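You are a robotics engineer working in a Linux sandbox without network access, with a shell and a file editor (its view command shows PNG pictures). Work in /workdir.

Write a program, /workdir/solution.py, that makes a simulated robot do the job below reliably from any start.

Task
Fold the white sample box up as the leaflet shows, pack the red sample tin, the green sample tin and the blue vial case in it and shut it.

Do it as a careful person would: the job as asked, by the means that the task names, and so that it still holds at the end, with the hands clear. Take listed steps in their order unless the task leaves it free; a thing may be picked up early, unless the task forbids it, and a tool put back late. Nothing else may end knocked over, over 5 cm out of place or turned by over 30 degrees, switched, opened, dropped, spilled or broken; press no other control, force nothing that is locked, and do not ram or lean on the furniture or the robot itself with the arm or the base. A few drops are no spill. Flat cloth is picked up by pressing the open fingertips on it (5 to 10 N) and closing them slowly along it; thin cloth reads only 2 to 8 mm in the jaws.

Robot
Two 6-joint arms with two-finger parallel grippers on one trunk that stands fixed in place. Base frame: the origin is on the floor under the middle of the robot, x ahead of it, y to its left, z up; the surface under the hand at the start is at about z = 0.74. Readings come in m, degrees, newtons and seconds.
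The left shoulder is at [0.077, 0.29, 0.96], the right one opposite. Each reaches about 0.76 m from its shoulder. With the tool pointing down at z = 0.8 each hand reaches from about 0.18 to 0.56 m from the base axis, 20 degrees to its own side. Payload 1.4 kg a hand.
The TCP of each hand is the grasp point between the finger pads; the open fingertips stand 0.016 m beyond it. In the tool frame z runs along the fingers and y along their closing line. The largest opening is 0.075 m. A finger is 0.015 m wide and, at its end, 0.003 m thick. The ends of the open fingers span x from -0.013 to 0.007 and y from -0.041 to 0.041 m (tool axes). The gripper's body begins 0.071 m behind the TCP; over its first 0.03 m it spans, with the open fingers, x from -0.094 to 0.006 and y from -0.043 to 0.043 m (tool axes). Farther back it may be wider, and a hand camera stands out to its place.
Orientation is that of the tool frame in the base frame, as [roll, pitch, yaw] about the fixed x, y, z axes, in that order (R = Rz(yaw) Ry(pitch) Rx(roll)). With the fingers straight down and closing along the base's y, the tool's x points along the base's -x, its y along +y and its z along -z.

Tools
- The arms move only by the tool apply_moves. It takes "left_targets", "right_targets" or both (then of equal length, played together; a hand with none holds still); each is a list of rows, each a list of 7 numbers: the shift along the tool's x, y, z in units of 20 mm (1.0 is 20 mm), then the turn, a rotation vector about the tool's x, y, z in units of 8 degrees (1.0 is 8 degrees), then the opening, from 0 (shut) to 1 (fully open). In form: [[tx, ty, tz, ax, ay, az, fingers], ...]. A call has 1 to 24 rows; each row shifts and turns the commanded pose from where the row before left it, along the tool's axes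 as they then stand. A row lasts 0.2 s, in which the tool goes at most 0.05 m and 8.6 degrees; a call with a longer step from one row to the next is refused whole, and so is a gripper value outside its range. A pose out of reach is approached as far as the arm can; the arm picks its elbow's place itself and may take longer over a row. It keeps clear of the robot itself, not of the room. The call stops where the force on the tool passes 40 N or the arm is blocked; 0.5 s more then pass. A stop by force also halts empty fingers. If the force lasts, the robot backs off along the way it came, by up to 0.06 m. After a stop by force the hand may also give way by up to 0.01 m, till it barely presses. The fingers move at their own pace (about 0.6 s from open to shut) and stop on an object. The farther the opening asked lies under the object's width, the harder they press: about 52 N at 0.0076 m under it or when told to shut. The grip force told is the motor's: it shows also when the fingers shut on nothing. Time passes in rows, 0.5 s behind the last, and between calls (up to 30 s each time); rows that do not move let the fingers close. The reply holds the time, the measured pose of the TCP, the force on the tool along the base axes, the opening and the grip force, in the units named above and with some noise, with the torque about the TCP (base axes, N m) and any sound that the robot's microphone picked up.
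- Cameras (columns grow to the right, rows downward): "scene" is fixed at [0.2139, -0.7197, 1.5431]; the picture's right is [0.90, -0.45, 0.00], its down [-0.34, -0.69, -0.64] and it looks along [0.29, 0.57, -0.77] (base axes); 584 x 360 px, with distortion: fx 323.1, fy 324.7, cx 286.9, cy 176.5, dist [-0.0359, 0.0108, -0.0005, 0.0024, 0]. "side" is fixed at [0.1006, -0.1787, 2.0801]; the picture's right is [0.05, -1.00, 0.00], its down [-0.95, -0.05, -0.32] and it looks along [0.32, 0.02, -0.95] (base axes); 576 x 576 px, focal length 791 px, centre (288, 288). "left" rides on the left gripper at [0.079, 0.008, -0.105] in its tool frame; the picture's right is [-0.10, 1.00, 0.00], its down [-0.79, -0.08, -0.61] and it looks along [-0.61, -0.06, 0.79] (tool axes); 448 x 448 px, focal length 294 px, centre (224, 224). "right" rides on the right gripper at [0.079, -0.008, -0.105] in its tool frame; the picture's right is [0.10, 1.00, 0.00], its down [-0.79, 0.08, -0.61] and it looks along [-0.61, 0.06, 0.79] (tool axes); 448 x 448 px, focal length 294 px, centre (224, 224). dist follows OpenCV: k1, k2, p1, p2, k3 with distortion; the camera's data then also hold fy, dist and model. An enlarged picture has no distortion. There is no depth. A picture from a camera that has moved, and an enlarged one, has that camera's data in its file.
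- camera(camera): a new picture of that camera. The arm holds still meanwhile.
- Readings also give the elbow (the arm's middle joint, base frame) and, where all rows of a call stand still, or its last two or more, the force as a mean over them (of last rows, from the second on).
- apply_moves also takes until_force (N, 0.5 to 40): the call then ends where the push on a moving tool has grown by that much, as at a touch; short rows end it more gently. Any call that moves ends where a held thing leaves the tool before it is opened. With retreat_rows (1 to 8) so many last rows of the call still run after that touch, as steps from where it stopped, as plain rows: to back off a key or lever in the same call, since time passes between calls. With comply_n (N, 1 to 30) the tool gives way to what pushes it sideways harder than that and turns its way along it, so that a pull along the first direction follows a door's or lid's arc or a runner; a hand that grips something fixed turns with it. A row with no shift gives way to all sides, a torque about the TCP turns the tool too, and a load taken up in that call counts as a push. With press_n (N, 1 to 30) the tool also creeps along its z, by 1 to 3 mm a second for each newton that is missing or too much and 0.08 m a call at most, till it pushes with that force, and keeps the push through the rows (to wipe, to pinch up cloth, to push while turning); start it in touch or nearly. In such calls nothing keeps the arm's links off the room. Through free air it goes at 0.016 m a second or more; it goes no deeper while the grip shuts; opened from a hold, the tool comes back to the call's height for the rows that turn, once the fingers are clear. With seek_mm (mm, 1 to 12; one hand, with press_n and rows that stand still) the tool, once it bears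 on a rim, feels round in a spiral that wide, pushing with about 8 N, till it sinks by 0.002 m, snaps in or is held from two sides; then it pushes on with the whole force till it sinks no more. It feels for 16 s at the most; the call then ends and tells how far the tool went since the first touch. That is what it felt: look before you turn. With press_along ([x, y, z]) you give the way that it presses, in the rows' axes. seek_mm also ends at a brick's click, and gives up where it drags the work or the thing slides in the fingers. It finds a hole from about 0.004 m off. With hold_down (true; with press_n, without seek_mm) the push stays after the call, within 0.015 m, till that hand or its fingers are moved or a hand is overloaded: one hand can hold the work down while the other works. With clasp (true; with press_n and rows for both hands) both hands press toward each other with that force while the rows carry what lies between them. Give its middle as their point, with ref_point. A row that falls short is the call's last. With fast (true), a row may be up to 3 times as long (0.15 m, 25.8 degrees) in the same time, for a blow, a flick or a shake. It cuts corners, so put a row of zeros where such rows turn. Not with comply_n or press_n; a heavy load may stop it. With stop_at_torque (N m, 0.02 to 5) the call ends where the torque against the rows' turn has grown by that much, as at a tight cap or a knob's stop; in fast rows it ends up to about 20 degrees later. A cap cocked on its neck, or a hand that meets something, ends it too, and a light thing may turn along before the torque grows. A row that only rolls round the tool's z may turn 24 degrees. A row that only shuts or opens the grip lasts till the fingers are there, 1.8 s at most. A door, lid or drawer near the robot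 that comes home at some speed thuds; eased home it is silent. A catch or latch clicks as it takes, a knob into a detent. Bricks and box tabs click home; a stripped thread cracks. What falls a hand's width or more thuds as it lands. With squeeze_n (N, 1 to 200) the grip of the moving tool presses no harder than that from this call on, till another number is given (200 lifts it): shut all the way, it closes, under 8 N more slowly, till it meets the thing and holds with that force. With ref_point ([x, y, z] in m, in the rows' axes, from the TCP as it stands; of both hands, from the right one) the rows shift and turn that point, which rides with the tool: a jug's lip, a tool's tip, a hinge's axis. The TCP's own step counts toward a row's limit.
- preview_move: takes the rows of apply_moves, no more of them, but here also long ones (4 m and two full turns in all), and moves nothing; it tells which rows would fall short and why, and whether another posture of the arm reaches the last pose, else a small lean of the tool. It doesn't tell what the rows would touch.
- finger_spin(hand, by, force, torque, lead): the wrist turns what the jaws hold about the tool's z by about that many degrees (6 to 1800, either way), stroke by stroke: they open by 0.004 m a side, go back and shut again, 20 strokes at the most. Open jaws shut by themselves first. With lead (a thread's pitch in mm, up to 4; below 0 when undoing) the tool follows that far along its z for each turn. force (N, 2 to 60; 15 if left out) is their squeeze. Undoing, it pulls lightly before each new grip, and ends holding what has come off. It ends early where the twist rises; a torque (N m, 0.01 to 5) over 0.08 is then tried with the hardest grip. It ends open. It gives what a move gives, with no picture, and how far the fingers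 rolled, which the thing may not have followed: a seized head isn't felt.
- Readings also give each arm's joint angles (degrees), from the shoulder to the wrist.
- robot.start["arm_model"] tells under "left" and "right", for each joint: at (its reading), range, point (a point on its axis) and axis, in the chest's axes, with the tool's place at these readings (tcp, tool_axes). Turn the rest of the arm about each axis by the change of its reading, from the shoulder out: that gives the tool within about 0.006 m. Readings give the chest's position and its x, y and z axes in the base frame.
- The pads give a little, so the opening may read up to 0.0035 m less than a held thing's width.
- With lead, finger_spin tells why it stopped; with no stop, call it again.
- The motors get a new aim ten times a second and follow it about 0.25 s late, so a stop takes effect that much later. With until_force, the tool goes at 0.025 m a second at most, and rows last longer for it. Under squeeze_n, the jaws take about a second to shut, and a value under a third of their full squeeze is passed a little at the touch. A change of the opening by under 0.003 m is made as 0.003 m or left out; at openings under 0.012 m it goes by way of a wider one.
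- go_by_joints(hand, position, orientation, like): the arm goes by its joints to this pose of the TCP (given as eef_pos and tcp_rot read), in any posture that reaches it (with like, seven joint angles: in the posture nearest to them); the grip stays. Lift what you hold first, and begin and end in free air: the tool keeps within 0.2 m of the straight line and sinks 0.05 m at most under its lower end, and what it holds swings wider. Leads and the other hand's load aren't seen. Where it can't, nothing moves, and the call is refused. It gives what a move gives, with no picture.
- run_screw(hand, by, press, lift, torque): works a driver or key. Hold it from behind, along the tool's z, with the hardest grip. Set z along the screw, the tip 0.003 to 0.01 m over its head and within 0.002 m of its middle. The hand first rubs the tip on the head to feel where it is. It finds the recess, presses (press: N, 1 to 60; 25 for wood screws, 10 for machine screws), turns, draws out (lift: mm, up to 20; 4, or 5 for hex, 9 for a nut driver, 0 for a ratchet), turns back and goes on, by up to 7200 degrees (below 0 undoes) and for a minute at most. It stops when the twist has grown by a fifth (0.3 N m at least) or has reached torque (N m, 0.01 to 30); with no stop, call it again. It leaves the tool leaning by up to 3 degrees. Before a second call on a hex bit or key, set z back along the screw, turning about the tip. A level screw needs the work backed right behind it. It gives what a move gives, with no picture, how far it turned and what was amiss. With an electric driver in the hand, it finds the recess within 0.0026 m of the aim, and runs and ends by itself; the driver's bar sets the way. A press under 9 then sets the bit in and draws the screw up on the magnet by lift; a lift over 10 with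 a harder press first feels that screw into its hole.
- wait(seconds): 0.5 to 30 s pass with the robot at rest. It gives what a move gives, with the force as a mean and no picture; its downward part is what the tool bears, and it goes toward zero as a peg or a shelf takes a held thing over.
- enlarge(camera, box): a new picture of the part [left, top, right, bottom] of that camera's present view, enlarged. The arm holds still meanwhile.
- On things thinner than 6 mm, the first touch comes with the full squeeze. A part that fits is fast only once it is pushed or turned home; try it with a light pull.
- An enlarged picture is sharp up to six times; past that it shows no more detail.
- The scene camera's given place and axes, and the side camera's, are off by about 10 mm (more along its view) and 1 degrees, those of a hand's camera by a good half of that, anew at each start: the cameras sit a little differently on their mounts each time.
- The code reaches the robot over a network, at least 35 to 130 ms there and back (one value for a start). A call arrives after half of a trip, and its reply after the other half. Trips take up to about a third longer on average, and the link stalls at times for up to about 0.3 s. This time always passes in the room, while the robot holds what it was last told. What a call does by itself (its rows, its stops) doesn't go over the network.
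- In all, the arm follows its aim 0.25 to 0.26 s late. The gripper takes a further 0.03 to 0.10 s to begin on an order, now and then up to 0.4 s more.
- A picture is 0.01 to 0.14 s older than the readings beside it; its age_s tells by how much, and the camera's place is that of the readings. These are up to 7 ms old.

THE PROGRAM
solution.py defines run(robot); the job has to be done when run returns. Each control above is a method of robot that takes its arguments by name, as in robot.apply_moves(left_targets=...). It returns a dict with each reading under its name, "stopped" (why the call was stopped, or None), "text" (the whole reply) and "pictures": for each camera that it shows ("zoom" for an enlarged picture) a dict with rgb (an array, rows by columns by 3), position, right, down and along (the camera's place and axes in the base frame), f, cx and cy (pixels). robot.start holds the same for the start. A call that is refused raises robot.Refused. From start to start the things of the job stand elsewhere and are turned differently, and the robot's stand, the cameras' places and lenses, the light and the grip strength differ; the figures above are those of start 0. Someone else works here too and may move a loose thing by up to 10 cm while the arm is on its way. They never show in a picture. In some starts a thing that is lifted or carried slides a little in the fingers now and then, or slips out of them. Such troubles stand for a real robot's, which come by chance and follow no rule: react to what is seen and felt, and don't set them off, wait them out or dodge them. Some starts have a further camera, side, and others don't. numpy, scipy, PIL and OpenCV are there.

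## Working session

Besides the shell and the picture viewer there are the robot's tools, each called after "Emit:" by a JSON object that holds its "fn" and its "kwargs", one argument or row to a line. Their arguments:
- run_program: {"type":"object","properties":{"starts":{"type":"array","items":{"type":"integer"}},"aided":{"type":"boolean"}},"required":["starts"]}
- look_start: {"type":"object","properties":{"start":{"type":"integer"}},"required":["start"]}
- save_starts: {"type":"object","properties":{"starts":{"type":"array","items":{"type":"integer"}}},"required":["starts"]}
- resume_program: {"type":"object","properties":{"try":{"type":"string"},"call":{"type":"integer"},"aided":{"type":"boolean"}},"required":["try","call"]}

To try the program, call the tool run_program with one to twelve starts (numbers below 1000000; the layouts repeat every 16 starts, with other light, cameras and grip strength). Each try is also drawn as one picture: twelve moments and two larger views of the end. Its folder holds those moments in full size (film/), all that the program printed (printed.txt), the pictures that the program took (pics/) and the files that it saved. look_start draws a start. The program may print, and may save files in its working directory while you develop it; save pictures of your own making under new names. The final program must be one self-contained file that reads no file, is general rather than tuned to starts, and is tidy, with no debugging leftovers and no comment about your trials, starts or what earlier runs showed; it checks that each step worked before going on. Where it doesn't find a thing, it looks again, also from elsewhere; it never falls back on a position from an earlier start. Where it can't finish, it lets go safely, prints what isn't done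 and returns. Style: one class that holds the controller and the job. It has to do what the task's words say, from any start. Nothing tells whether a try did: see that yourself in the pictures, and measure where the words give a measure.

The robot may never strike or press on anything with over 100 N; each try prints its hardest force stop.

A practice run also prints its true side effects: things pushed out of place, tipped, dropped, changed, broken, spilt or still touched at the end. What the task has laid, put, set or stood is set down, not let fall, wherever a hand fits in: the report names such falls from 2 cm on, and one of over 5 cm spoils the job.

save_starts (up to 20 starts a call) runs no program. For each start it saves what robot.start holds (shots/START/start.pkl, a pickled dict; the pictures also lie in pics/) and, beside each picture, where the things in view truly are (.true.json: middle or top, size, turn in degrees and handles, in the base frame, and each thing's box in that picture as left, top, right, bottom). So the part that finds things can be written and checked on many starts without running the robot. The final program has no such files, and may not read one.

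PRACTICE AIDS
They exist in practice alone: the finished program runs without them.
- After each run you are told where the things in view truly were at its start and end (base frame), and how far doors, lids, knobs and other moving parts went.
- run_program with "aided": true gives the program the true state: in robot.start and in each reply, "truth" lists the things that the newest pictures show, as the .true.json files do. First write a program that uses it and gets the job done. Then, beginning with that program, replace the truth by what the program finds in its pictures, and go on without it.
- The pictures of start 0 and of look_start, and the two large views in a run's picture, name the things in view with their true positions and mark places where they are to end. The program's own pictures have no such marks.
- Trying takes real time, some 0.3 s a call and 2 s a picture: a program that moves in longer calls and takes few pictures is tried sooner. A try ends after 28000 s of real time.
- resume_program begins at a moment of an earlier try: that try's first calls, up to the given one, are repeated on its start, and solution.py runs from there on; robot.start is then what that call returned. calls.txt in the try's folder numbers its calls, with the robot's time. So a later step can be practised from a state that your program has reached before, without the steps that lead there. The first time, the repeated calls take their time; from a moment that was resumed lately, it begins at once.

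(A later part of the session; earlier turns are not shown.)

```bash
cd /workdir && wc -l src/* && cat mk.sh && cat src/a_geom.py
```

```text
  218 src/a_geom.py
  239 src/b_vision.py
  336 src/c_ctl.py
  253 src/d_fold.py
  134 src/e_lid.py
  211 src/f_items.py
  112 src/g_job.py
   73 src/x_dbg.py
 1576 total
#!/bin/bash
# mk.sh exp.py [mark.pkl] : library + debug layer + experiment (+ saved state for resume_program) -> solution.py
cd /workdir; cat src/[a-h]_*.py src/x_dbg.py $1 > solution.py
[ -n "$2" ] && python3 -c "
import base64,zlib,pickle;b=open('$2','rb').read();print('SAVED=%r'%base64.b64encode(zlib.compress(b)));import sys;print('resume at call',pickle.loads(b)['n'],file=sys.stderr)" >> solution.py
python3 -c "import ast;ast.parse(open('/workdir/solution.py').read())"
"""Folds the sample box, packs the two tins and the vial case in it and shuts it.

All work is planned in the box's frame, in millimetres and degrees: X across the box (away from
the robot), Y toward the front wall, Z up from the table. The arms' readings are several degrees
off, so each hand is calibrated on the way by fitting a model of the box to its camera's pictures.
"""
from contextlib import suppress
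from functools import partial
from types import SimpleNamespace as Record

import cv2
import numpy as np
from scipy.ndimage import map_coordinates
from scipy.optimize import least_squares
from scipy.spatial.transform import Rotation

LEFT, RIGHT = 'left', 'right'


def vec(*values):
    return np.array(values, float)


def rot(vector):
    """Matrix of a rotation vector in degrees."""
    return cv2.Rodrigues(np.radians(np.array(vector, float)))[0]


def rotvec(matrix):
    """Rotation vector of a matrix, in degrees."""
    return np.degrees(Rotation.from_matrix(matrix).as_rotvec())


def rx(angle):
    return rot((angle, 0, 0))


def ry(angle):
    return rot((0, angle, 0))


def rz(angle):
    return rot((0, 0, angle))


def sin(angle):
    return np.sin(np.radians(angle))


def cos(angle):
    return np.cos(np.radians(angle))


def norm(vector):
    return float(np.linalg.norm(vector))


# ---------------------------------------------------------------- the arms

JOINTS = [0, 1, 3, 4, 5, 6]                     # the third of the seven readings is no joint
DEAD_BAND = vec(.33, 1.1, .75, .62, .65, .65)   # lag of each joint by friction, degrees
STIFFNESS = np.radians(vec(80, 80, 80, 10, 10, 10))  # of each joint's servo, N m a degree
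TIP = vec(0, 0, 16)                             # the fingers' end, from the TCP
FULL_OPENING = 75.
DOWN = np.diag([-1., 1, -1])
UP = vec(0, 0, 1)


def tool(yaw=0, lean=0, toward=0):
    """Tool turned by yaw about the vertical, its fingers leant to point toward an azimuth."""
    return rz(toward) @ ry(-lean) @ rz(yaw - toward) @ DOWN


def push(x=0, y=0, z=0, at=(0, 0, 0)):
    """The load (N and N m) of a force that the hand exerts at an offset from the fingers' end."""
    return np.r_[x, y, z, np.cross(at, (x, y, z)) / 1000]


def landing(place, load):
    """Stations that bring the fingers down gently on a place and then build up a load."""
    return [place + 8 * UP, place + 3 * UP, place, *((None, None, None, load * part) for part in (.06, .12, .2, 1))]


def make_chain(model, chest):
    axes = np.array(model['axis'])[JOINTS]
    return Record(at=np.array(model['at'])[JOINTS], range=np.array(model['range'])[JOINTS].T,
                  points=(np.array(model['point'])[JOINTS] + chest) * 1000,
                  axes=axes / np.linalg.norm(axes, axis=1)[:, None],
                  tcp=(np.array(model['tcp']) + chest) * 1000,
                  turn=Rotation.from_matrix(np.array(model['tool_axes']).T).as_matrix())


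def forward(chain, q):
    """TCP, tool axes, Jacobian (mm and degrees per degree) and the joints' places."""
    turn, shift, points, axes = np.eye(3), np.zeros(3), np.zeros((6, 3)), np.zeros((6, 3))
    for i, angle in enumerate(q - chain.at):
        points[i], axes[i] = turn @ chain.points[i] + shift, turn @ chain.axes[i]
        turn = turn @ rot(chain.axes[i] * angle)
        shift = points[i] - turn @ chain.points[i]
    tcp = turn @ chain.tcp + shift
    return tcp, turn @ chain.turn, np.vstack([np.radians(np.cross(axes, tcp - points)).T, axes.T]), points


def inverse(chain, tcp, turn, q, slack=0):
    """Joint angles near q for a pose, and by how many millimetres they miss it."""
    weight = vec(1, 1, 1, 3, 3, 3)
    for _ in range(40):
        place, axes, jacobian, _ = forward(chain, q)
        error = np.r_[tcp - place, rotvec(turn @ axes.T)] * weight
        if np.abs(error).max() < .01:
            break
        jacobian = jacobian * weight[:, None]
        step = np.linalg.solve(jacobian.T @ jacobian + .02 * np.eye(6), jacobian.T @ error)
        q = np.clip(q + step * min(1, 10 / np.abs(step).max()), chain.range[0] - slack, chain.range[1] + slack)
    return q, norm(error)


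def gravity_torques(chain, q):
    """Rough weight torque on each joint (N m); the joints' flex and play follow it."""
    tcp, turn, jacobian, points = forward(chain, q)
    masses = [(1, 1.3, points[1:3].mean(0)), (2, 1., points[2:4].mean(0)), (3, .45, points[3:5].mean(0)),
              (4, .4, points[5]), (5, .6, tcp + turn @ vec(-40, 0, -90))]
    return np.array([sum(np.cross(place - points[j], vec(0, 0, -.00981 * mass)) @ jacobian[3:, j]
                         for link, mass, place in masses if link >= j) for j in range(6)])


# ---------------------------------------------------------------- the box

CARD = 3.


def set_angle(peak):
    """The angle that a crease keeps after it was held at peak for some seconds."""
    return max(.62 * peak - 6, min(peak, 6))


def mirrored(half):
    return half + [(-x, y) for x, y in half[::-1]]


def make_panels():
    """Each panel of the flat blank: parent, hinge point, hinge axis, outline, the outline's creases."""
    panels = {
        'base': (None, (0, 0), (1, 0), mirrored([(86.5, -81.6), (86.5, 81.6)]), (0, 1, 2, 3)),
        'front': ('base', (0, 81.6), (1, 0), mirrored([(86.4, 81.6), (87.9, 86.5), (87.9, 130.6)]), (0, 2, 4, 5)),
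        'top': ('front', (0, 130.6), (1, 0), mirrored([(83.5, 130.6), (83.5, 137.5)]), (1, 3)),
        'inner': ('top', (0, 137.5), (1, 0), mirrored([(83.5, 137.5), (80.6, 183.9), (65.1, 183.9), (63.1, 186.9),
                                                       (32.2, 186.9), (30, 183.9)]), (2, 4, 6, 8, 11)),
        'back': ('base', (0, -81.6), (-1, 0), mirrored([(86.3, -130.6), (86.3, -81.6)]), (1, 3)),
        'lid': ('back', (0, -130.6), (-1, 0), mirrored([(82.3, -283.2), (82.3, -130.6)]), (0, 1, 2, 3)),
        'flap': ('lid', (0, -283.2), (-1, 0), mirrored([(65, -323.3), (76.9, -283.2)]), (1,))}
    pairs = {
        'side': ('base', (86.5, 0), (0, -1), [(86.5, -78.2), (135.8, -78.2), (135.8, 78.2), (86.5, 78.2)], (0, 2, 3)),
        'front ear': ('side', (0, 78.2), (1, 0),
                      [(90, 78.2), (133.7, 78.2), (133.7, 117.8), (123.5, 137.8), (90, 137.8)], (0,)),
        'back ear': ('side', (0, -78.2), (-1, 0),
                     [(90, -78.2), (90, -134.3), (123.4, -134.3), (133.7, -114.5), (133.7, -78.2)], (4,)),
        'wing': ('lid', (82.3, 0), (0, -1), [(82.3, -137.4), (82.3, -276.4), (122.9, -260.2), (122.9, -182),
                                             (114.7, -165.4), (106.6, -152.9), (97.3, -143.2), (89.6, -138.4)], (0,))}
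    for name, (parent, hinge, axis, outline, creases) in pairs.items():
        for sign, which in ((1, 'far '), (-1, 'near ')):
            panels[which + name] = (which + parent if parent == 'side' else parent, (sign * hinge[0], hinge[1]),
                                    (axis[0], sign * axis[1]), [(sign * x, y) for x, y in outline], creases)
    return panels


PANELS = make_panels()
NAMES = list(PANELS)
SLOTS = [[(s * 29.6, 72.5), (s * 65.8, 72.5), (s * 65.8, 77), (s * 29.6, 77)] for s in (1, -1)]
HULLS = {name: cv2.convexHull(np.array(panel[3], np.float32))[:, 0].astype(float) for name, panel in PANELS.items()}


# The panels that are lifted from the table: where on the crease, which way they lie from it, and how far.
CREASES = {'far side': ((86.5, -45), 0, 49.3), 'near side': ((-86.5, -35), 180, 49.3), 'inner': ((-5, 137.5), 90, 46.4),
           'far wing': ((82.3, -222), 0, 40.6), 'near wing': ((-82.3, -222), 180, 40.6), 'flap': ((0, -283.2), -90, 40.1)}


def panel_frames(folds):
    """For each panel the turn and shift that take its flat coordinates to the box's."""
    frames = {'base': (np.eye(3), np.zeros(3))}
    for name in NAMES[1:]:
        parent, hinge, axis = PANELS[name][:3]
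        turn, shift = frames[parent]
        hinge, fold = vec(*hinge, CARD / 2), rot(vec(*axis, 0) * folds.get(name, 0))
        frames[name] = turn @ fold, shift + turn @ (hinge - fold @ hinge)
    return frames


def winding(outline):
    edges = np.roll(outline, -1, 0) - outline
    return edges, np.sign(np.sum(outline[:, 0] * edges[:, 1] - outline[:, 1] * edges[:, 0]))


def make_samples(gap=4.):
    """Points on the edges: panel, x, y, tangent, normal into the card, and the panel whose fold makes it an edge."""
    corners = {('top', 1): 'inner', ('top', 3): 'top', ('lid', 0): 'far wing', ('lid', 2): 'near wing', ('lid', 3): 'flap'}
    samples = []
    for k, name in enumerate(NAMES):
        loops = [(*PANELS[name][3:], 1)] + [(slot, (), -1) for slot in SLOTS if name == 'base']
        for outline, creases, sense in loops:
            outline = np.array(outline, float)
            edges, sign = winding(outline)
            for i, edge in enumerate(edges):
                count, along, fold = max(1, round(norm(edge) / gap)), edge / norm(edge), corners.get((name, i))
                inward = along[::-1] * (-1, 1) * sign * sense
                first = outline[i] - inward * CARD / 2 * bool(fold)
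                samples += [(k, *(first + edge * (j + .5) / count), *along, *inward, NAMES.index(fold or 'base'))
                            for j in range(count) if fold or i not in creases]
    return np.array(samples)


SAMPLES = make_samples()


def inside(hull, points):
    edges, sign = winding(hull)
    offsets = points[:, None] - hull
    return (sign * (edges[:, 0] * offsets[..., 1] - edges[:, 1] * offsets[..., 0]) > 0).all(1)
```

```bash
cd /workdir && cat src/b_vision.py
```

```text
# ---------------------------------------------------------------- pictures

def make_view(picture):
    rgb = np.asarray(picture['rgb'])
    gray = cv2.GaussianBlur(rgb.astype(np.float32).mean(2), (0, 0), .7)
    white = np.percentile(gray, 96)
    dark = cv2.morphologyEx((gray < .33 * white).astype(np.uint8), cv2.MORPH_OPEN, np.ones((9, 9), np.uint8))
    return Record(rgb=rgb, gray=gray, white=white, dark=cv2.dilate(dark, np.ones((7, 7), np.uint8)),
                  size=vec(*gray.shape[::-1]), eye=np.array(picture['position']) * 1000,
                  turn=Rotation.from_matrix(np.array([picture[k] for k in ('right', 'down', 'along')]).T).as_matrix(),
                  focal=vec(picture['f'], picture.get('fy', picture['f'])),
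                  centre=vec(picture['cx'], picture['cy']) - .5, dist=picture.get('dist'))


def project(view, points):
    """Pixels of points that are given in the camera's frame."""
    flat = points[..., :2] / np.maximum(points[..., 2:], 1)
    if view.dist is not None:
        k1, k2, p1, p2, k3 = view.dist
        x, y = flat[..., 0], flat[..., 1]
        r = np.minimum(x * x + y * y, 2)
        scale = 1 + r * (k1 + r * (k2 + r * k3))
        flat = np.stack([x * scale + 2 * p1 * x * y + p2 * (r + 2 * x * x),
                         y * scale + p1 * (r + 2 * y * y) + 2 * p2 * x * y], -1)
    return flat * view.focal + view.centre


def sample(image, pixels, order=1):
    return map_coordinates(image, [pixels[..., 1], pixels[..., 0]], order=order, mode='nearest')


def find_eye(view, mount, opening):
    """The hand camera's true place in the tool's frame, from where it sees the open fingertips."""
    tips = vec((4.5, -opening / 2 - 2, 15), (4.5, opening / 2 + 2, 15))
    expected = project(view, (tips - mount.eye) @ mount.turn)
    across = (expected[1] - expected[0]) / norm(expected[1] - expected[0])
    down, grid, rays = vec(-across[1], across[0]), np.arange(-45, 45, .25), []
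    for pixel in expected:
        patch = sample(view.rgb.astype(np.float32).mean(2),
                       pixel + grid[None, :, None] * across + grid[:, None, None] * down, 3)
        dark, light = np.percentile(patch[-80:], 8), np.median(patch[:200])
        count, labels, stats, _ = cv2.connectedComponentsWithStats((patch < (dark + light) / 2).astype(np.uint8))
        fingers = [i for i in range(1, count) if stats[i, 1] > 0 and stats[i, 1] + stats[i, 3] == len(grid)]
        if not fingers or light < 2.2 * dark:
            return None
        finger = max(fingers, key=lambda i: stats[i, 4])
        top = stats[finger, 1]
        column = np.nonzero(labels[top:top + 4] == finger)[1].mean()
        ray = mount.turn @ np.r_[(pixel + (grid[0] + column / 4) * across + grid[top] * down - view.centre) / view.focal, 1]
        rays.append(np.eye(3) - np.outer(ray, ray) / (ray @ ray))
    eye = np.linalg.solve(sum(rays), sum(ray @ tip for ray, tip in zip(rays, tips)))
    return eye if norm(rays[0] @ (eye - tips[0])) < .9 and norm(eye - mount.eye) < 24 else None


def edge_points(frames, eye, index, face=None):
    """Edge samples on the card's face that looks at the eye: points, tangents, inward normals, face, face normals."""
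    samples = SAMPLES[index]
    panel = samples[:, 0].astype(int)
    turns, shifts = (np.array([frames[name][i] for name in NAMES])[panel] for i in (0, 1))
    points, tangents, inward = (turns[..., 0] * samples[:, i, None] + turns[..., 1] * samples[:, i + 1, None]
                                for i in (1, 3, 5))
    normals = turns[..., 2]
    points = points + shifts + CARD / 2 * normals
    if face is None:
        face = np.sign(((eye - points) * normals).sum(1))
    return points + CARD / 2 * face[:, None] * normals, tangents, inward, face, normals


def hidden(frames, eye, points, owner):
    covered = np.zeros(len(points), bool)
    for k, name in enumerate(NAMES):
        turn, shift = frames[name]
        origin, local = (eye - shift) @ turn - (0, 0, CARD / 2), (points - shift) @ turn - (0, 0, CARD / 2)
        behind = np.flatnonzero((local[:, 2] * origin[2] < 0) & (owner != k))
        local = local[behind]
        crossing = local + (origin - local) * (local[:, 2] / (local[:, 2] - origin[2]))[:, None]
        covered[behind[inside(HULLS[name], crossing[:, :2])]] = True
    return covered


def match_edges(view, folds, turn, eye, reach):
    """Finds the picture's edge beside each edge sample that a camera (turn, eye in the box's frame) should see."""
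    frames = panel_frames(folds)
    index = np.flatnonzero(np.array([folds.get(name, 90) > 55 for name in NAMES])[SAMPLES[:, 7].astype(int)])
    points, tangents, inward, face, normals = edge_points(frames, eye, index)
    local, rays = (points - eye) @ turn, eye - points
    pixels = project(view, local)
    shown = ((local[:, 2] > 30) & (pixels > 3).all(1) & (pixels < view.size - 4).all(1)
             & (np.abs((rays * normals).sum(1)) > .12 * np.linalg.norm(rays, axis=1)))
    shown &= (SAMPLES[index, 7] == 0) | (face < 0)
    shown[shown] = ~hidden(frames, eye, points[shown], SAMPLES[index[shown], 0])
    index, tangents, inward, face, pixels, local = (a[shown] for a in (index, tangents, inward, face, pixels, local))
    along = project(view, local + tangents @ turn) - pixels
    along /= np.linalg.norm(along, axis=1)[:, None] + 1e-9
    outward = along[:, ::-1] * (1, -1)
    outward *= -np.sign(((project(view, local + inward @ turn) - pixels) * outward).sum(1))[:, None]
    steps = np.arange(-reach - 3, reach + 3.1)
    line = pixels[:, None] + steps[:, None] * outward[:, None]
    profile = sum(sample(view.gray, line + side * along[:, None]) for side in (-1.5, 0, 1.5)) / 3 / view.white
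    fall = profile[:, :-2] - profile[:, 2:]
    middle, line, steps = fall[:, 2:-2], line[:, 3:-3], steps[3:-3]
    peaks = ((middle >= fall[:, 1:-3]) & (middle > fall[:, 3:-1]) & (middle > .05) & (profile[:, :-6] > .45)
             & (sample(view.dark, line, 0) == 0) & (line > 2).all(2) & (line < view.size - 3).all(2))
    score = np.where(peaks, np.minimum(middle, .15) * np.exp(-.7 * (steps / reach) ** 2), 0)
    rows, best = np.arange(len(index)), score.argmax(1)
    before, peak, after = (fall[rows, best + i] for i in (1, 2, 3))
    offset = steps[best] + np.clip(.5 * (before - after) / np.minimum(before - 2 * peak + after, -1e-6), -.5, .5)
    hit = score[rows, best] > 0
    return Record(index=index[hit], face=face[hit], normal=outward[hit], pixels=(pixels + offset[:, None] * outward)[hit],
                  shown=index[(sample(view.dark, pixels, 0) == 0) & (profile[:, reach] > .33)], expected=pixels)


def fit_edges(view, model, reaches, x):
    """Fits model(x) = (folds, camera turn, eye) to a picture; x has a standard normal prior."""
    size = len(x)
    for reach in reaches:
        folds, turn, eye = model(x)
        found = match_edges(view, folds, turn, eye, reach)

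        def misfit(at):
            folds, turn, eye = model(at)
            points = edge_points(panel_frames(folds), eye, found.index, found.face)[0]
            return ((project(view, (points - eye) @ turn) - found.pixels) * found.normal).sum(1)

        error, step = misfit(x), np.zeros(size)
        jacobian = np.array([(misfit(x + nudge * 1e-3) - error) * 1e3 for nudge in np.eye(size)]).T
        for scale in np.geomspace(reach, max(reach / 5, .7), 6):
            weight = 1 / (1 + ((error + jacobian @ step) / scale) ** 2) ** 2 / max(1.5, reach / 2) ** 2
            information = jacobian.T @ (jacobian * weight[:, None]) + np.eye(size)
            step = -np.linalg.solve(information, jacobian.T @ (weight * error) + x)
        x = x + step
    fitting = found.index[np.abs(error + jacobian @ step) < 1.2]
    missing = np.setdiff1d(found.shown, fitting)
    return Record(x=x, cov=np.linalg.inv(information), fitting=fitting, missing=missing, found=found, folds=model(x)[0],
                  score=len(fitting) - .25 * len(missing) - 1.5 * x @ x)


def support(fit, name):
    """How many of a panel's edge samples a fit found in the picture, and how many it missed."""
    return tuple(int((SAMPLES[index, 0] == NAMES.index(name)).sum()) for index in (fit.fitting, fit.missing))


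def own_shape(view, eye, turn, opening):
    """Where a hand's camera (eye and turn in the tool's frame) sees its own fingers, generously."""
    points = [(5, side * (opening / 2 + out), z) for side, out, z in ((1, 6, 20), (1, 36, -45), (-1, 36, -45), (-1, 6, 20))]
    outline = project(view, (np.array(points) - eye) @ turn)
    mask = cv2.fillConvexPoly(np.zeros_like(view.dark), outline.astype(np.int32), 1)
    mask[int(outline[:, 1].max()) - 15:] = 1
    return mask


# ---------------------------------------------------------------- the bench and the items

TABLE = 740.
CELL = 4.
BENCH_X, BENCH_Y = np.arange(100, 800, CELL), np.arange(-780, 440, CELL)
RIM = np.array([(24.5 * cos(angle), 24.5 * sin(angle)) for angle in range(0, 360, 15)])
CASE = np.array(mirrored([(36, -21), (37.5, -19.5), (37.5, 19.5), (36, 21)]))
# Each item's colour channel, outline, width in the jaws, lowest coloured height, and its spot in the box.
ITEMS = {'red sample tin': Record(channel=0, outline=RIM, width=49, foot=12, spot=(30, 27)),
         'green sample tin': Record(channel=1, outline=RIM, width=49, foot=12, spot=(30, -34)),
         'blue vial case': Record(channel=2, outline=CASE, width=42, foot=1, spot=(-34, -3))}
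ITEM_HEIGHT = 21.


def flat(points, height=0.):
    return np.c_[points, np.full(len(points), height)]


def plan_view(view):
    """The picture's colours laid out on the table's plane (rows along x, columns along y), and where it shows that."""
    points = np.stack([*np.meshgrid(BENCH_X, BENCH_Y, indexing='ij'), np.full((len(BENCH_X), len(BENCH_Y)), TABLE)], -1)
    local = (points - view.eye) @ view.turn
    pixels = project(view, local)
    shown = (local[..., 2] > 50) & (pixels > 0).all(2) & (pixels < view.size - 1).all(2)
    return cv2.remap(cv2.GaussianBlur(view.rgb.astype(np.float32), (0, 0), .7), pixels.astype(np.float32), None, 1), shown


def find_blank(view):
    """The flat blank's x, y and yaw in the base frame, and how much of its outline shows there."""
    colours, shown = plan_view(view)
    shade = np.log(colours.mean(2) + 8)
    slopes = np.dstack([cv2.Sobel(shade, -1, 0, 1, ksize=5), cv2.Sobel(shade, -1, 1, 0, ksize=5)]) / 48
    slopes *= (cv2.erode(shown.astype(np.uint8), np.ones((7, 7))) / np.hypot(np.linalg.norm(slopes, axis=2), .12))[..., None]
    points = SAMPLES[SAMPLES[:, 7] == 0]
    outer = ~np.any([inside(hull, points[:, 1:3] - 8 * points[:, 5:7]) for hull in HULLS.values()], 0)
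    best, half = (0, None), 88
    padded = cv2.copyMakeBorder(slopes.astype(np.float32), half, half, half, half, cv2.BORDER_CONSTANT)
    for yaw in np.arange(-60, 60.1, 1.5):
        turn, pattern = rz(yaw)[:2, :2], np.zeros((2 * half + 1, 2 * half + 1, 2), np.float32)
        np.add.at(pattern, tuple(np.round(points[outer, 1:3] @ turn.T / CELL + half).astype(int).T), points[outer, 5:7] @ turn.T)
        _, score, _, (column, row) = cv2.minMaxLoc(cv2.matchTemplate(padded, pattern, cv2.TM_CCORR) / outer.sum())
        best = max(best, (score, (BENCH_X[row], BENCH_Y[column], yaw)), key=lambda entry: entry[0])
    return best


def find_table_edge(view, blank):
    """How far the table's near edge lies before the blank's middle: the first long step in colour along y."""
    colours, shown = plan_view(view)
    shade = np.log(colours + 8)
    offsets = np.stack(np.meshgrid(BENCH_X[1:-1] - blank[0], BENCH_Y - blank[1], indexing='ij'), -1)
    across, along = np.moveaxis(offsets @ rz(blank[2])[:2, :2], 2, 0)
    usable = shown[2:] & shown[:-2] & (offsets[..., 0] < -60) & ((np.abs(across) > 150) | (np.abs(along + 70) > 270))
    steps, rows = usable & (np.abs(shade[2:] - shade[:-2]).mean(2) > .12), np.arange(len(usable))[:, None]
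    lines = [np.clip(rows + np.round(tilt * offsets[..., 1] / CELL).astype(int), 0, rows[-1]) for tilt in np.linspace(-.04, .04, 9)]
    shares = np.max([np.take_along_axis(steps, line, 0).sum(1) for line in lines], 0) / np.maximum(usable.sum(1), 150)
    return blank[0] - BENCH_X[np.flatnonzero(shares >= .55 * shares.max())[-1]]


def find_item(view, name, turn, eye):
    """An item's place, yaw and misfit (mm) in a frame whose z = 0 it lies on; turn and eye are the camera's there."""
    item, colours = ITEMS[name], cv2.GaussianBlur(view.rgb.astype(np.float32), (0, 0), .8)
    own = colours[..., item.channel]
    mask = ((own - np.delete(colours, item.channel, 2).max(2)) / (own + 25) > .17).astype(np.uint8)
    corners = np.vstack([flat(item.outline, item.foot), flat(item.outline, ITEM_HEIGHT)])
    ways, best = RIM / 24.5, None

    def outline(x):
        return project(view, (corners @ rz(x[3]).T + x[:3] - eye) @ turn)

    for contour in cv2.findContours(cv2.morphologyEx(mask, cv2.MORPH_OPEN, np.ones((2, 2)), anchor=(0, 0)) & mask,
                                    cv2.RETR_EXTERNAL, cv2.CHAIN_APPROX_NONE)[0]:
        hull = cv2.convexHull(contour)[:, 0].astype(np.float32)
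        ray = turn @ np.r_[((hull.min(0) + hull.max(0)) / 2 - view.centre) / view.focal, 1]
        depth = (ITEM_HEIGHT * .75 - eye[2]) / min(ray[2], -1e-3)
        start, scale = np.r_[(eye + ray * depth)[:2], 0, 0], depth / view.focal[0]
        share = cv2.contourArea(hull) / max(cv2.contourArea(cv2.convexHull(outline(start).astype(np.float32))), 1)
        if not (.3 < share < 2.5 and depth < 1800 and len(contour) > 14):
            continue
        reach = (hull @ ways.T).max(0) + .3
        for yaw in (0,) if item.outline is RIM else (0, 60, 120):
            fit = least_squares(lambda x: np.r_[((outline(x) @ ways.T).max(0) - reach) * scale, x[2] / 2.5, (x[3] - yaw) / 100],
                                start + (0, 0, 0, yaw), max_nfev=25)
            misfit = norm(fit.fun) / np.sqrt(len(ways))
            if best is None or misfit < best.misfit:
                best = Record(place=fit.x[:3] if misfit < 3 else start[:3], yaw=fit.x[3], misfit=misfit)
    return best
```

```bash
cd /workdir && cat src/c_ctl.py
```

```text
# ---------------------------------------------------------------- the controller and the job

# Each arm's error in the joints, true less read, as five terms a joint: zero offset, flex, drag by friction,
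# play, and a rest that fades with the posture. The estimate holds the box's x, y, z and yaw before them.
ERROR_MEAN = np.r_[np.zeros(12), np.full(6, -.12), np.zeros(12)]
ERROR_SPREAD = np.r_[1.5, 2.5, 3, 3, 2.5, 2, .01, .08, .2, .8, .7, .1, np.full(6, .07),
                     .01, .01, .01, .3, .5, .7, .2, .15, .2, .3, .35, .3]
USUAL_TORQUES = vec(0, 10.5, 4.8, .3, 0, 0)
SEARCH = [vec(x, y) for x in range(-100, 101, 25) for y in range(-100, 101, 25) if np.hypot(x, y) < 115]
MOST_STRAIN = 85.   # a command much farther from the hand than this counts as a blocked arm

PARKED = {LEFT: vec(310, 300, 900), RIGHT: vec(330, -330, 900)}
BEHIND_LID = vec(0, -280, 100)
SHOULDER = vec(77, 290)     # the left one, from above
# From where the left camera seeks the items (base frame), and the row in which they wait while the box is folded.
VANTAGES = [vec(300, 130, 960), vec(390, 30, 950), vec(400, 240, 950), vec(250, 260, 950), vec(330, -80, 970)]
WAITING_ROW = 250
# The room that the flat blank and the fingers at its edges take up.
ROOM = np.array(mirrored([(90, -345), (180, -260), (180, 100), (115, 212)]), np.float32)
# Where the left hand holds the card down, how it is turned, and its force.
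ON_BASE, ON_LID = ((0, 60), tool(0, 30, -70), 17), ((0, -150), tool(0, 32, -75), 23)
# How each lifted panel is swept: at which spot of its crease, with what turn of the tool, how far the fingers' end
# stays from the card, the lean that the tool adds, the fold to reach, the force added for the ears, the fold to keep.
SWEEPS = {name: Record(spot=spot, turn=turn, offset=offset, lean=lean, peak=peak, extra=extra, least=least, holder=holder)
          for name, spot, turn, offset, lean, peak, extra, least, holder in (
              ('near side', (-86.5, -35), tool(80, 3, 0), 4, 0, 154, 9, 85, ON_BASE),
              ('far side', (86.5, -45), tool(0, 18, 50), 8, 20, 155, 9, 85, ON_BASE),
              ('near wing', (-82.3, -215), tool(80, 16, 80), 4, 0, 161, 0, 93, ON_LID),
              ('far wing', (82.3, -205), tool(0, 18, 50), 8, 20, 160, 0, 93, ON_LID),
              ('flap', (0, -283.2), tool(0, 10, 90), 3, 0, 116, 0, 58, ON_LID))}


class Unfinished(Exception):
    """The job can't go on."""


class Mishap(Exception):
    """A step went wrong; it may be tried again."""


class BoxJob:
    def __init__(self, robot):
        self.robot, self.state, self.cameras = robot, robot.start, list(robot.start['pictures'])
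        self.mean = np.r_[0, 0, TABLE, 0, ERROR_MEAN, ERROR_MEAN]
        self.cov = np.diag(np.r_[15, 15, 3, 2, ERROR_SPREAD, ERROR_SPREAD] ** 2)
        self.folds = {name: 0. for name in NAMES[1:]}
        self.arms, self.items, self.edge, self.held = {}, {}, None, None
        for k, hand in enumerate((LEFT, RIGHT)):
            chain = make_chain(robot.start['arm_model'][hand], vec(*robot.start['chest position']))
            self.arms[hand] = Record(chain=chain, terms=slice(4 + 30 * k, 34 + 30 * k), drag=np.zeros(6),
                                     seen_at=chain.at, mount=None, eye=None, opening=FULL_OPENING, holds=None)
            self.find_mount(hand, make_view(robot.start['pictures'][hand]))
            self.resync(hand)

    # ------------------------------------------------------------ readings

    def call(self, control, **arguments):
        reply = getattr(self.robot, control)(**arguments)
        if 'left_eef_pos' in reply:
            self.state = reply
        return reply

    def read_pose(self, hand):
        return (vec(*self.state[hand + '_eef_pos']) * 1000,
                Rotation.from_euler('xyz', self.state[hand + '_tcp_rot'], degrees=True).as_matrix())

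    def width(self, hand):
        return self.state[hand + '_width'] * 1000

    def grip(self, hand):
        return self.state[hand + '_grip_force']

    def read_joints(self, hand):
        return inverse(self.arms[hand].chain, *self.read_pose(hand), vec(*self.state[hand + '_joint angles'])[JOINTS], 5)[0]

    def error_terms(self, arm, q):
        """The matrix that takes an arm's part of the estimate to its joints' errors at the angles q."""
        torques = gravity_torques(arm.chain, q)
        terms = np.ones(6), torques - USUAL_TORQUES, arm.drag, np.tanh(torques / .05), np.full(6, self.likeness(arm, q))
        return np.hstack([np.diag(term) for term in terms])

    @staticmethod
    def likeness(arm, q):
        return np.exp(-norm((q - arm.seen_at) * (1, 1, 1, 1, 1, .4)) / 60)

    def box_frame(self, mean=None):
        mean = self.mean if mean is None else mean
        return mean[:3], rz(mean[3])

    def to_box(self, place, turn):
        origin, axes = self.box_frame()
        return (place - origin) @ axes, axes.T @ turn

    def to_base(self, place, turn):
        origin, axes = self.box_frame()
        return origin + axes @ place, axes @ turn

    def true_pose(self, hand, q=None):
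        """Where the fingers' end is taken to be, in the base frame."""
        arm = self.arms[hand]
        q = self.read_joints(hand) if q is None else q
        tcp, turn = forward(arm.chain, q + self.error_terms(arm, q) @ self.mean[arm.terms])[:2]
        return tcp + turn @ TIP, turn

    def tip(self, hand):
        """Where the fingers' end is taken to be, in the box's frame."""
        return self.to_box(*self.true_pose(hand))

    # ------------------------------------------------------------ motion

    def resync(self, hand):
        """Takes the measured pose as the commanded one, as the robot does after a stop."""
        arm = self.arms[hand]
        arm.command, arm.q = self.read_pose(hand), self.read_joints(hand)
        arm.drag, arm.load, arm.strain = np.zeros(6), push(), np.zeros(6)

    def take_over(self, hand):
        """Sets the robot's commanded pose to a known one: that which the hand has now, in free air."""
        self.resync(hand)
        self.call('go_by_joints', hand=hand, position=self.state[hand + '_eef_pos'],
                  orientation=self.state[hand + '_tcp_rot'], like=self.state[hand + '_joint angles'])

    def aim(self, hand):
        """The pose that the hand was last sent to, in the box's frame, its opening and its load."""
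        arm = self.arms[hand]
        return (*self.to_box(*self.true_pose(hand, arm.q)), arm.opening, arm.load)

    def command_for(self, arm, place, turn, load):
        """The pose to command so that the fingers' end truly comes to a pose in the box's frame and exerts a load."""
        place, turn = self.to_base(place, turn)
        error = self.error_terms(arm, arm.q) @ self.mean[arm.terms]
        q, miss = inverse(arm.chain, place - turn @ TIP, turn, arm.q + error, 8)
        force, torque = load.reshape(2, 3) @ self.box_frame()[1].T
        jacobian = forward(arm.chain, q)[2]
        strain = (np.degrees(jacobian[:3]).T @ force / 1000
                  + jacobian[3:].T @ (torque + np.cross(turn @ TIP, force) / 1000)) / STIFFNESS
        strain *= MOST_STRAIN / max(norm(jacobian[:3] @ strain), MOST_STRAIN)
        q = q - self.error_terms(arm, q - error) @ self.mean[arm.terms]
        if miss > 3 or (q < arm.chain.range[0] - 1).any() or (q > arm.chain.range[1] + 1).any():
            raise Mishap('a pose is out of reach')
        change = q - arm.q + .1 * (strain - arm.strain)
        arm.load, arm.strain = load, strain
        arm.drag, arm.q = np.clip(arm.drag + np.sign(change) * np.maximum(np.abs(change) - .02, 0) / .08, -1, 1), q
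        return forward(arm.chain, np.clip(q + strain + DEAD_BAND * arm.drag, *arm.chain.range))[:2]

    def leeway(self, hand, *stations):
        """By how many degrees the joints stay within their ranges at the worst of these stations."""
        arm, least = self.arms[hand], np.inf
        for station in stations:
            place, turn = self.to_base(*station[:2])
            q, miss = inverse(arm.chain, place - turn @ TIP, turn, arm.chain.at, 30)
            q = q - self.error_terms(arm, q) @ self.mean[arm.terms]
            least = min(least, (q - arm.chain.range[0]).min(), (arm.chain.range[1] - q).min(), q[2] / 2 - 14, 40 - 40 * miss)
        return least

    def move(self, paths, step=25, swing=6, rest=0, **options):
        """Takes each hand through its stations (place, turn, opening, load; None keeps one); both pass theirs together."""
        before = {hand: Record(**vars(arm)) for hand, arm in self.arms.items()}
        try:
            rows = self.plan(paths, step, swing, rest)
        except Mishap:
            for hand, arm in before.items():
                vars(self.arms[hand]).update(vars(arm))
            raise
        heard = ''
        for first in range(0, len(next(iter(rows.values()))), 24):
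            reply = self.call('apply_moves', **{hand + '_targets': rows[hand][first:first + 24] for hand in rows}, **options)
            trouble = reply['stopped'] or next((f'{key}: {reply[key]}' for key in reply if 'out of reach' in key), None)
            if trouble:
                for hand in rows:
                    self.resync(hand)
                raise Mishap(f'a move was cut short ({trouble})')
            heard += reply['text']
        return heard

    def plan(self, paths, step, swing, rest):
        last = {hand: self.aim(hand) for hand in paths}
        rows = {hand: [] for hand in paths}
        for k in range(max(map(len, paths.values()))):
            legs = {}
            for hand, path in paths.items():
                station = path[k] if k < len(path) else ()
                station = (*(station if isinstance(station, tuple) else (station,)), None, None, None, None)
                goal = [old if new is None else new for old, new in zip(last[hand], station)]
                legs[hand], last[hand] = (last[hand], goal, rotvec(last[hand][1].T @ goal[1])), goal
            count = max(int(max(.1, norm(goal[0] - start[0]) / step, norm(turn) / swing, norm(goal[3][:3] - start[3][:3]) / 5) - .02) + 1
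                        for start, goal, turn in legs.values())
            for part in np.arange(1, count + 1) / count:
                poses = {hand: self.command_for(self.arms[hand], start[0] + (goal[0] - start[0]) * part,
                                                start[1] @ rot(turn * part), start[3] + (goal[3] - start[3]) * part)
                         for hand, (start, goal, turn) in legs.items()}
                self.add_rows(rows, poses, {hand: last[hand][2] for hand in paths})
        for _ in range(rest):
            self.add_rows(rows, {hand: self.arms[hand].command for hand in paths}, {hand: last[hand][2] for hand in paths})
        return rows

    def add_rows(self, rows, poses, openings):
        """Appends to each hand's rows as many as the longest way to these commanded poses needs."""
        ways = {hand: (place - self.arms[hand].command[0], rotvec(self.arms[hand].command[1].T @ turn))
                for hand, (place, turn) in poses.items()}
        count = max(int(max(norm(shift) / 49, norm(turn) / 8.5)) + 1 for shift, turn in ways.values())
        for hand, (shift, turn) in ways.items():
            arm = self.arms[hand]
            for k in range(count):
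                axes = arm.command[1] @ rot(turn * k / count)
                rows[hand].append([*(shift @ axes / count / 20).tolist(), *(turn / count / 8).tolist(),
                                   float(np.clip(openings[hand] / FULL_OPENING, 0, 1))])
            arm.command, arm.opening = poses[hand], openings[hand]

    def clench(self, hand, opening, squeeze=200):
        """Moves the fingers alone and waits till they are there."""
        self.arms[hand].opening = opening
        self.call('apply_moves', **{hand + '_targets': [[0.] * 6 + [opening / FULL_OPENING]]}, squeeze_n=squeeze)

    def travel(self, goals, height=85, rest=1):
        """Takes hands to (place, turn, opening) by way of a height at which they pass over the box."""
        paths = {}
        for hand, (place, turn, opening) in goals.items():
            start = self.aim(hand)[0]
            paths[hand] = [(vec(*start[:2], max(start[2], height)), None, None, push()),
                           (vec(*place[:2], max(place[2] + 15, height)), turn, opening), vec(*place) + 15 * UP,
                           vec(*place) + 6 * UP, vec(*place)]
        self.move(paths, step=35, swing=8.3, rest=rest)

    # ------------------------------------------------------------ calibration

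    def loosen_box(self, shift, turn):
        """Tells the estimate that the box may have moved by about so much."""
        self.cov[:4, :4] += np.diag(vec(shift, shift, 0, turn) ** 2)

    def find_mount(self, hand, view):
        """Notes where the hand's camera is said to sit and, once both open fingertips show, where it truly sits."""
        arm = self.arms[hand]
        if arm.mount is None:
            tcp, turn = self.read_pose(hand)
            arm.mount = Record(eye=(view.eye - tcp) @ turn, turn=turn.T @ view.turn)
        if arm.eye is None and self.state[hand + '_width'] > .07:
            arm.eye = find_eye(view, arm.mount, self.state[hand + '_width'] * 1000)

    def snap(self, hand):
        """A picture of a hand's camera, and the joint angles that the readings gave for it."""
        arm = self.arms[hand]
        view = make_view(self.call('camera', camera=hand)['pictures'][hand])
        self.find_mount(hand, view)
        if arm.eye is None:
            raise Mishap('the camera does not make out its fingertips')
        turn = view.turn @ arm.mount.turn.T
        return view, inverse(arm.chain, view.eye - turn @ arm.mount.eye, turn, self.read_joints(hand), 5)[0]

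    def camera_pose(self, hand, q):
        """The axes and the eye of a hand's camera in the base frame."""
        arm = self.arms[hand]
        place, turn = self.true_pose(hand, q)
        return turn @ arm.mount.turn, place + turn @ (arm.eye - TIP)

    def look(self, hand, loose=None, guesses=({},)):
        """Fits the box to a hand's picture, and so mends the estimate and the loose folds (name: spread).

        The fit sets out from each of the guesses, which are folds that differ from those believed.
        Where it explains the picture badly, the box is sought all round in case it has been moved.
        """
        arm, loose = self.arms[hand], loose or {}
        view, q = self.snap(hand)
        if self.folds['front'] > 60:    # the inside of the box is now as dark as the grippers
            view.dark &= own_shape(view, arm.eye, arm.mount.turn, self.width(hand))
        rest, kept = np.arange(arm.terms.stop - 6, arm.terms.stop), self.likeness(arm, q) * .9
        self.mean[rest] *= kept
        self.cov[rest] *= kept
        self.cov[:, rest] *= kept
        self.cov[rest, rest] += (1 - kept ** 2) * ERROR_SPREAD[-6:] ** 2
        arm.seen_at = q
        fit = self.fit_box(arm, view, q, self.cov, loose, guesses)
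        if len(fit.fitting) < max(25, 1.5 * len(fit.missing)):
            wide = self.cov + np.diag(np.r_[60, 60, 0, 10, np.zeros(60)] ** 2)
            wide = self.fit_box(arm, view, q, wide, loose, guesses[:1], SEARCH)
            fit = wide if wide.score > max(fit.score, 20) + 30 else fit
        fit.view, fit.q, fit.good = view, q, len(fit.fitting) > max(25, .8 * len(fit.missing))
        if fit.good:
            self.folds, self.mean, self.cov = fit.folds, fit.mean, fit.new_cov
        return fit

    def fit_box(self, arm, view, q, cov, loose, guesses, shifts=None):
        """The best fit from these guesses and shifts of the box, with the estimate that follows from it."""
        terms = self.error_terms(arm, q)
        tcp, turn, jacobian, _ = forward(arm.chain, q + terms @ self.mean[arm.terms])
        # How the tool's pose about its TCP, as seen from the box, changes with the estimate.
        effect = np.zeros((6, len(self.mean)))
        effect[:, arm.terms], effect[:3, :3] = jacobian @ terms, -np.eye(3)
        effect[:, 3] = -np.r_[np.radians(np.cross(UP, tcp - self.mean[:3])), UP]
        spread = effect @ cov @ effect.T + np.diag(vec(.3, .3, .3, .1, .1, .1) ** 2)
        root = np.linalg.cholesky(spread)

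        def model(folds, x):
            change = root @ x[:6]
            axes = rot(change[3:]) @ turn
            eye, camera = self.to_box(tcp + change[:3] + axes @ arm.eye, axes @ arm.mount.turn)
            return {**folds, **{name: folds[name] + loose[name] * v for name, v in zip(loose, x[6:])}}, camera, eye

        if shifts is None:
            doubt = (2.5 * np.sqrt(np.trace(spread[:3, :3])) + 5 * np.sqrt(np.trace(spread[3:, 3:]))
                     + 2 * max(loose.values(), default=0))
            reaches = [reach for reach in (70, 50, 30, 20, 14, 8) if reach < doubt + 10]
            starts = [(reaches[k:], np.zeros(6)) for k in range(min(3, len(reaches)))]
        else:
            starts = [((40, 28, 18, 10), np.linalg.solve(root, effect[:, :2] @ shift)) for shift in shifts]
        fit, best = None, -np.inf
        for guess in guesses:
            for reaches, x in starts:
                trial = fit_edges(view, partial(model, {**self.folds, **guess}), (*reaches, 5, 3, 3), np.r_[x, np.zeros(len(loose))])
                if trial.score - 3 * (guess is not guesses[0]) > best:
                    fit, best = trial, trial.score - 3 * (guess is not guesses[0])
        gain = cov @ effect.T @ np.linalg.inv(root).T
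        fit.mean, fit.new_cov = self.mean + gain @ fit.x[:6], cov - gain @ (np.eye(6) - fit.cov[:6, :6]) @ gain.T
        return fit

    def approach(self, hand, place, turn, opening, loose=None, guesses=({},), height=85):
        """Takes a hand to a place above the box and looks, till it is there by what it sees."""
        for _ in range(3):
            self.travel({hand: (place, turn, opening)}, height)
            fit = self.look(hand, loose, guesses)
            if not fit.good:
                raise Mishap('the box is not where it was')
            if norm(self.tip(hand)[0] - place) < 18:
                return fit
            height = place[2]
        raise Mishap('the hand does not get to its place')

    def gauge(self, hand, name, lowest=0, **loose):
        """Measures a fold that is believed to have been made, allowing for any angle down to the lowest."""
        believed = self.folds[name]
        fit = self.look(hand, {name: 5, **loose}, [{name: fold} for fold in (*np.arange(believed, lowest + 8, -20), lowest)])
        if not fit.good:
            raise Mishap('the box is not where it was')
        return self.folds[name]
```

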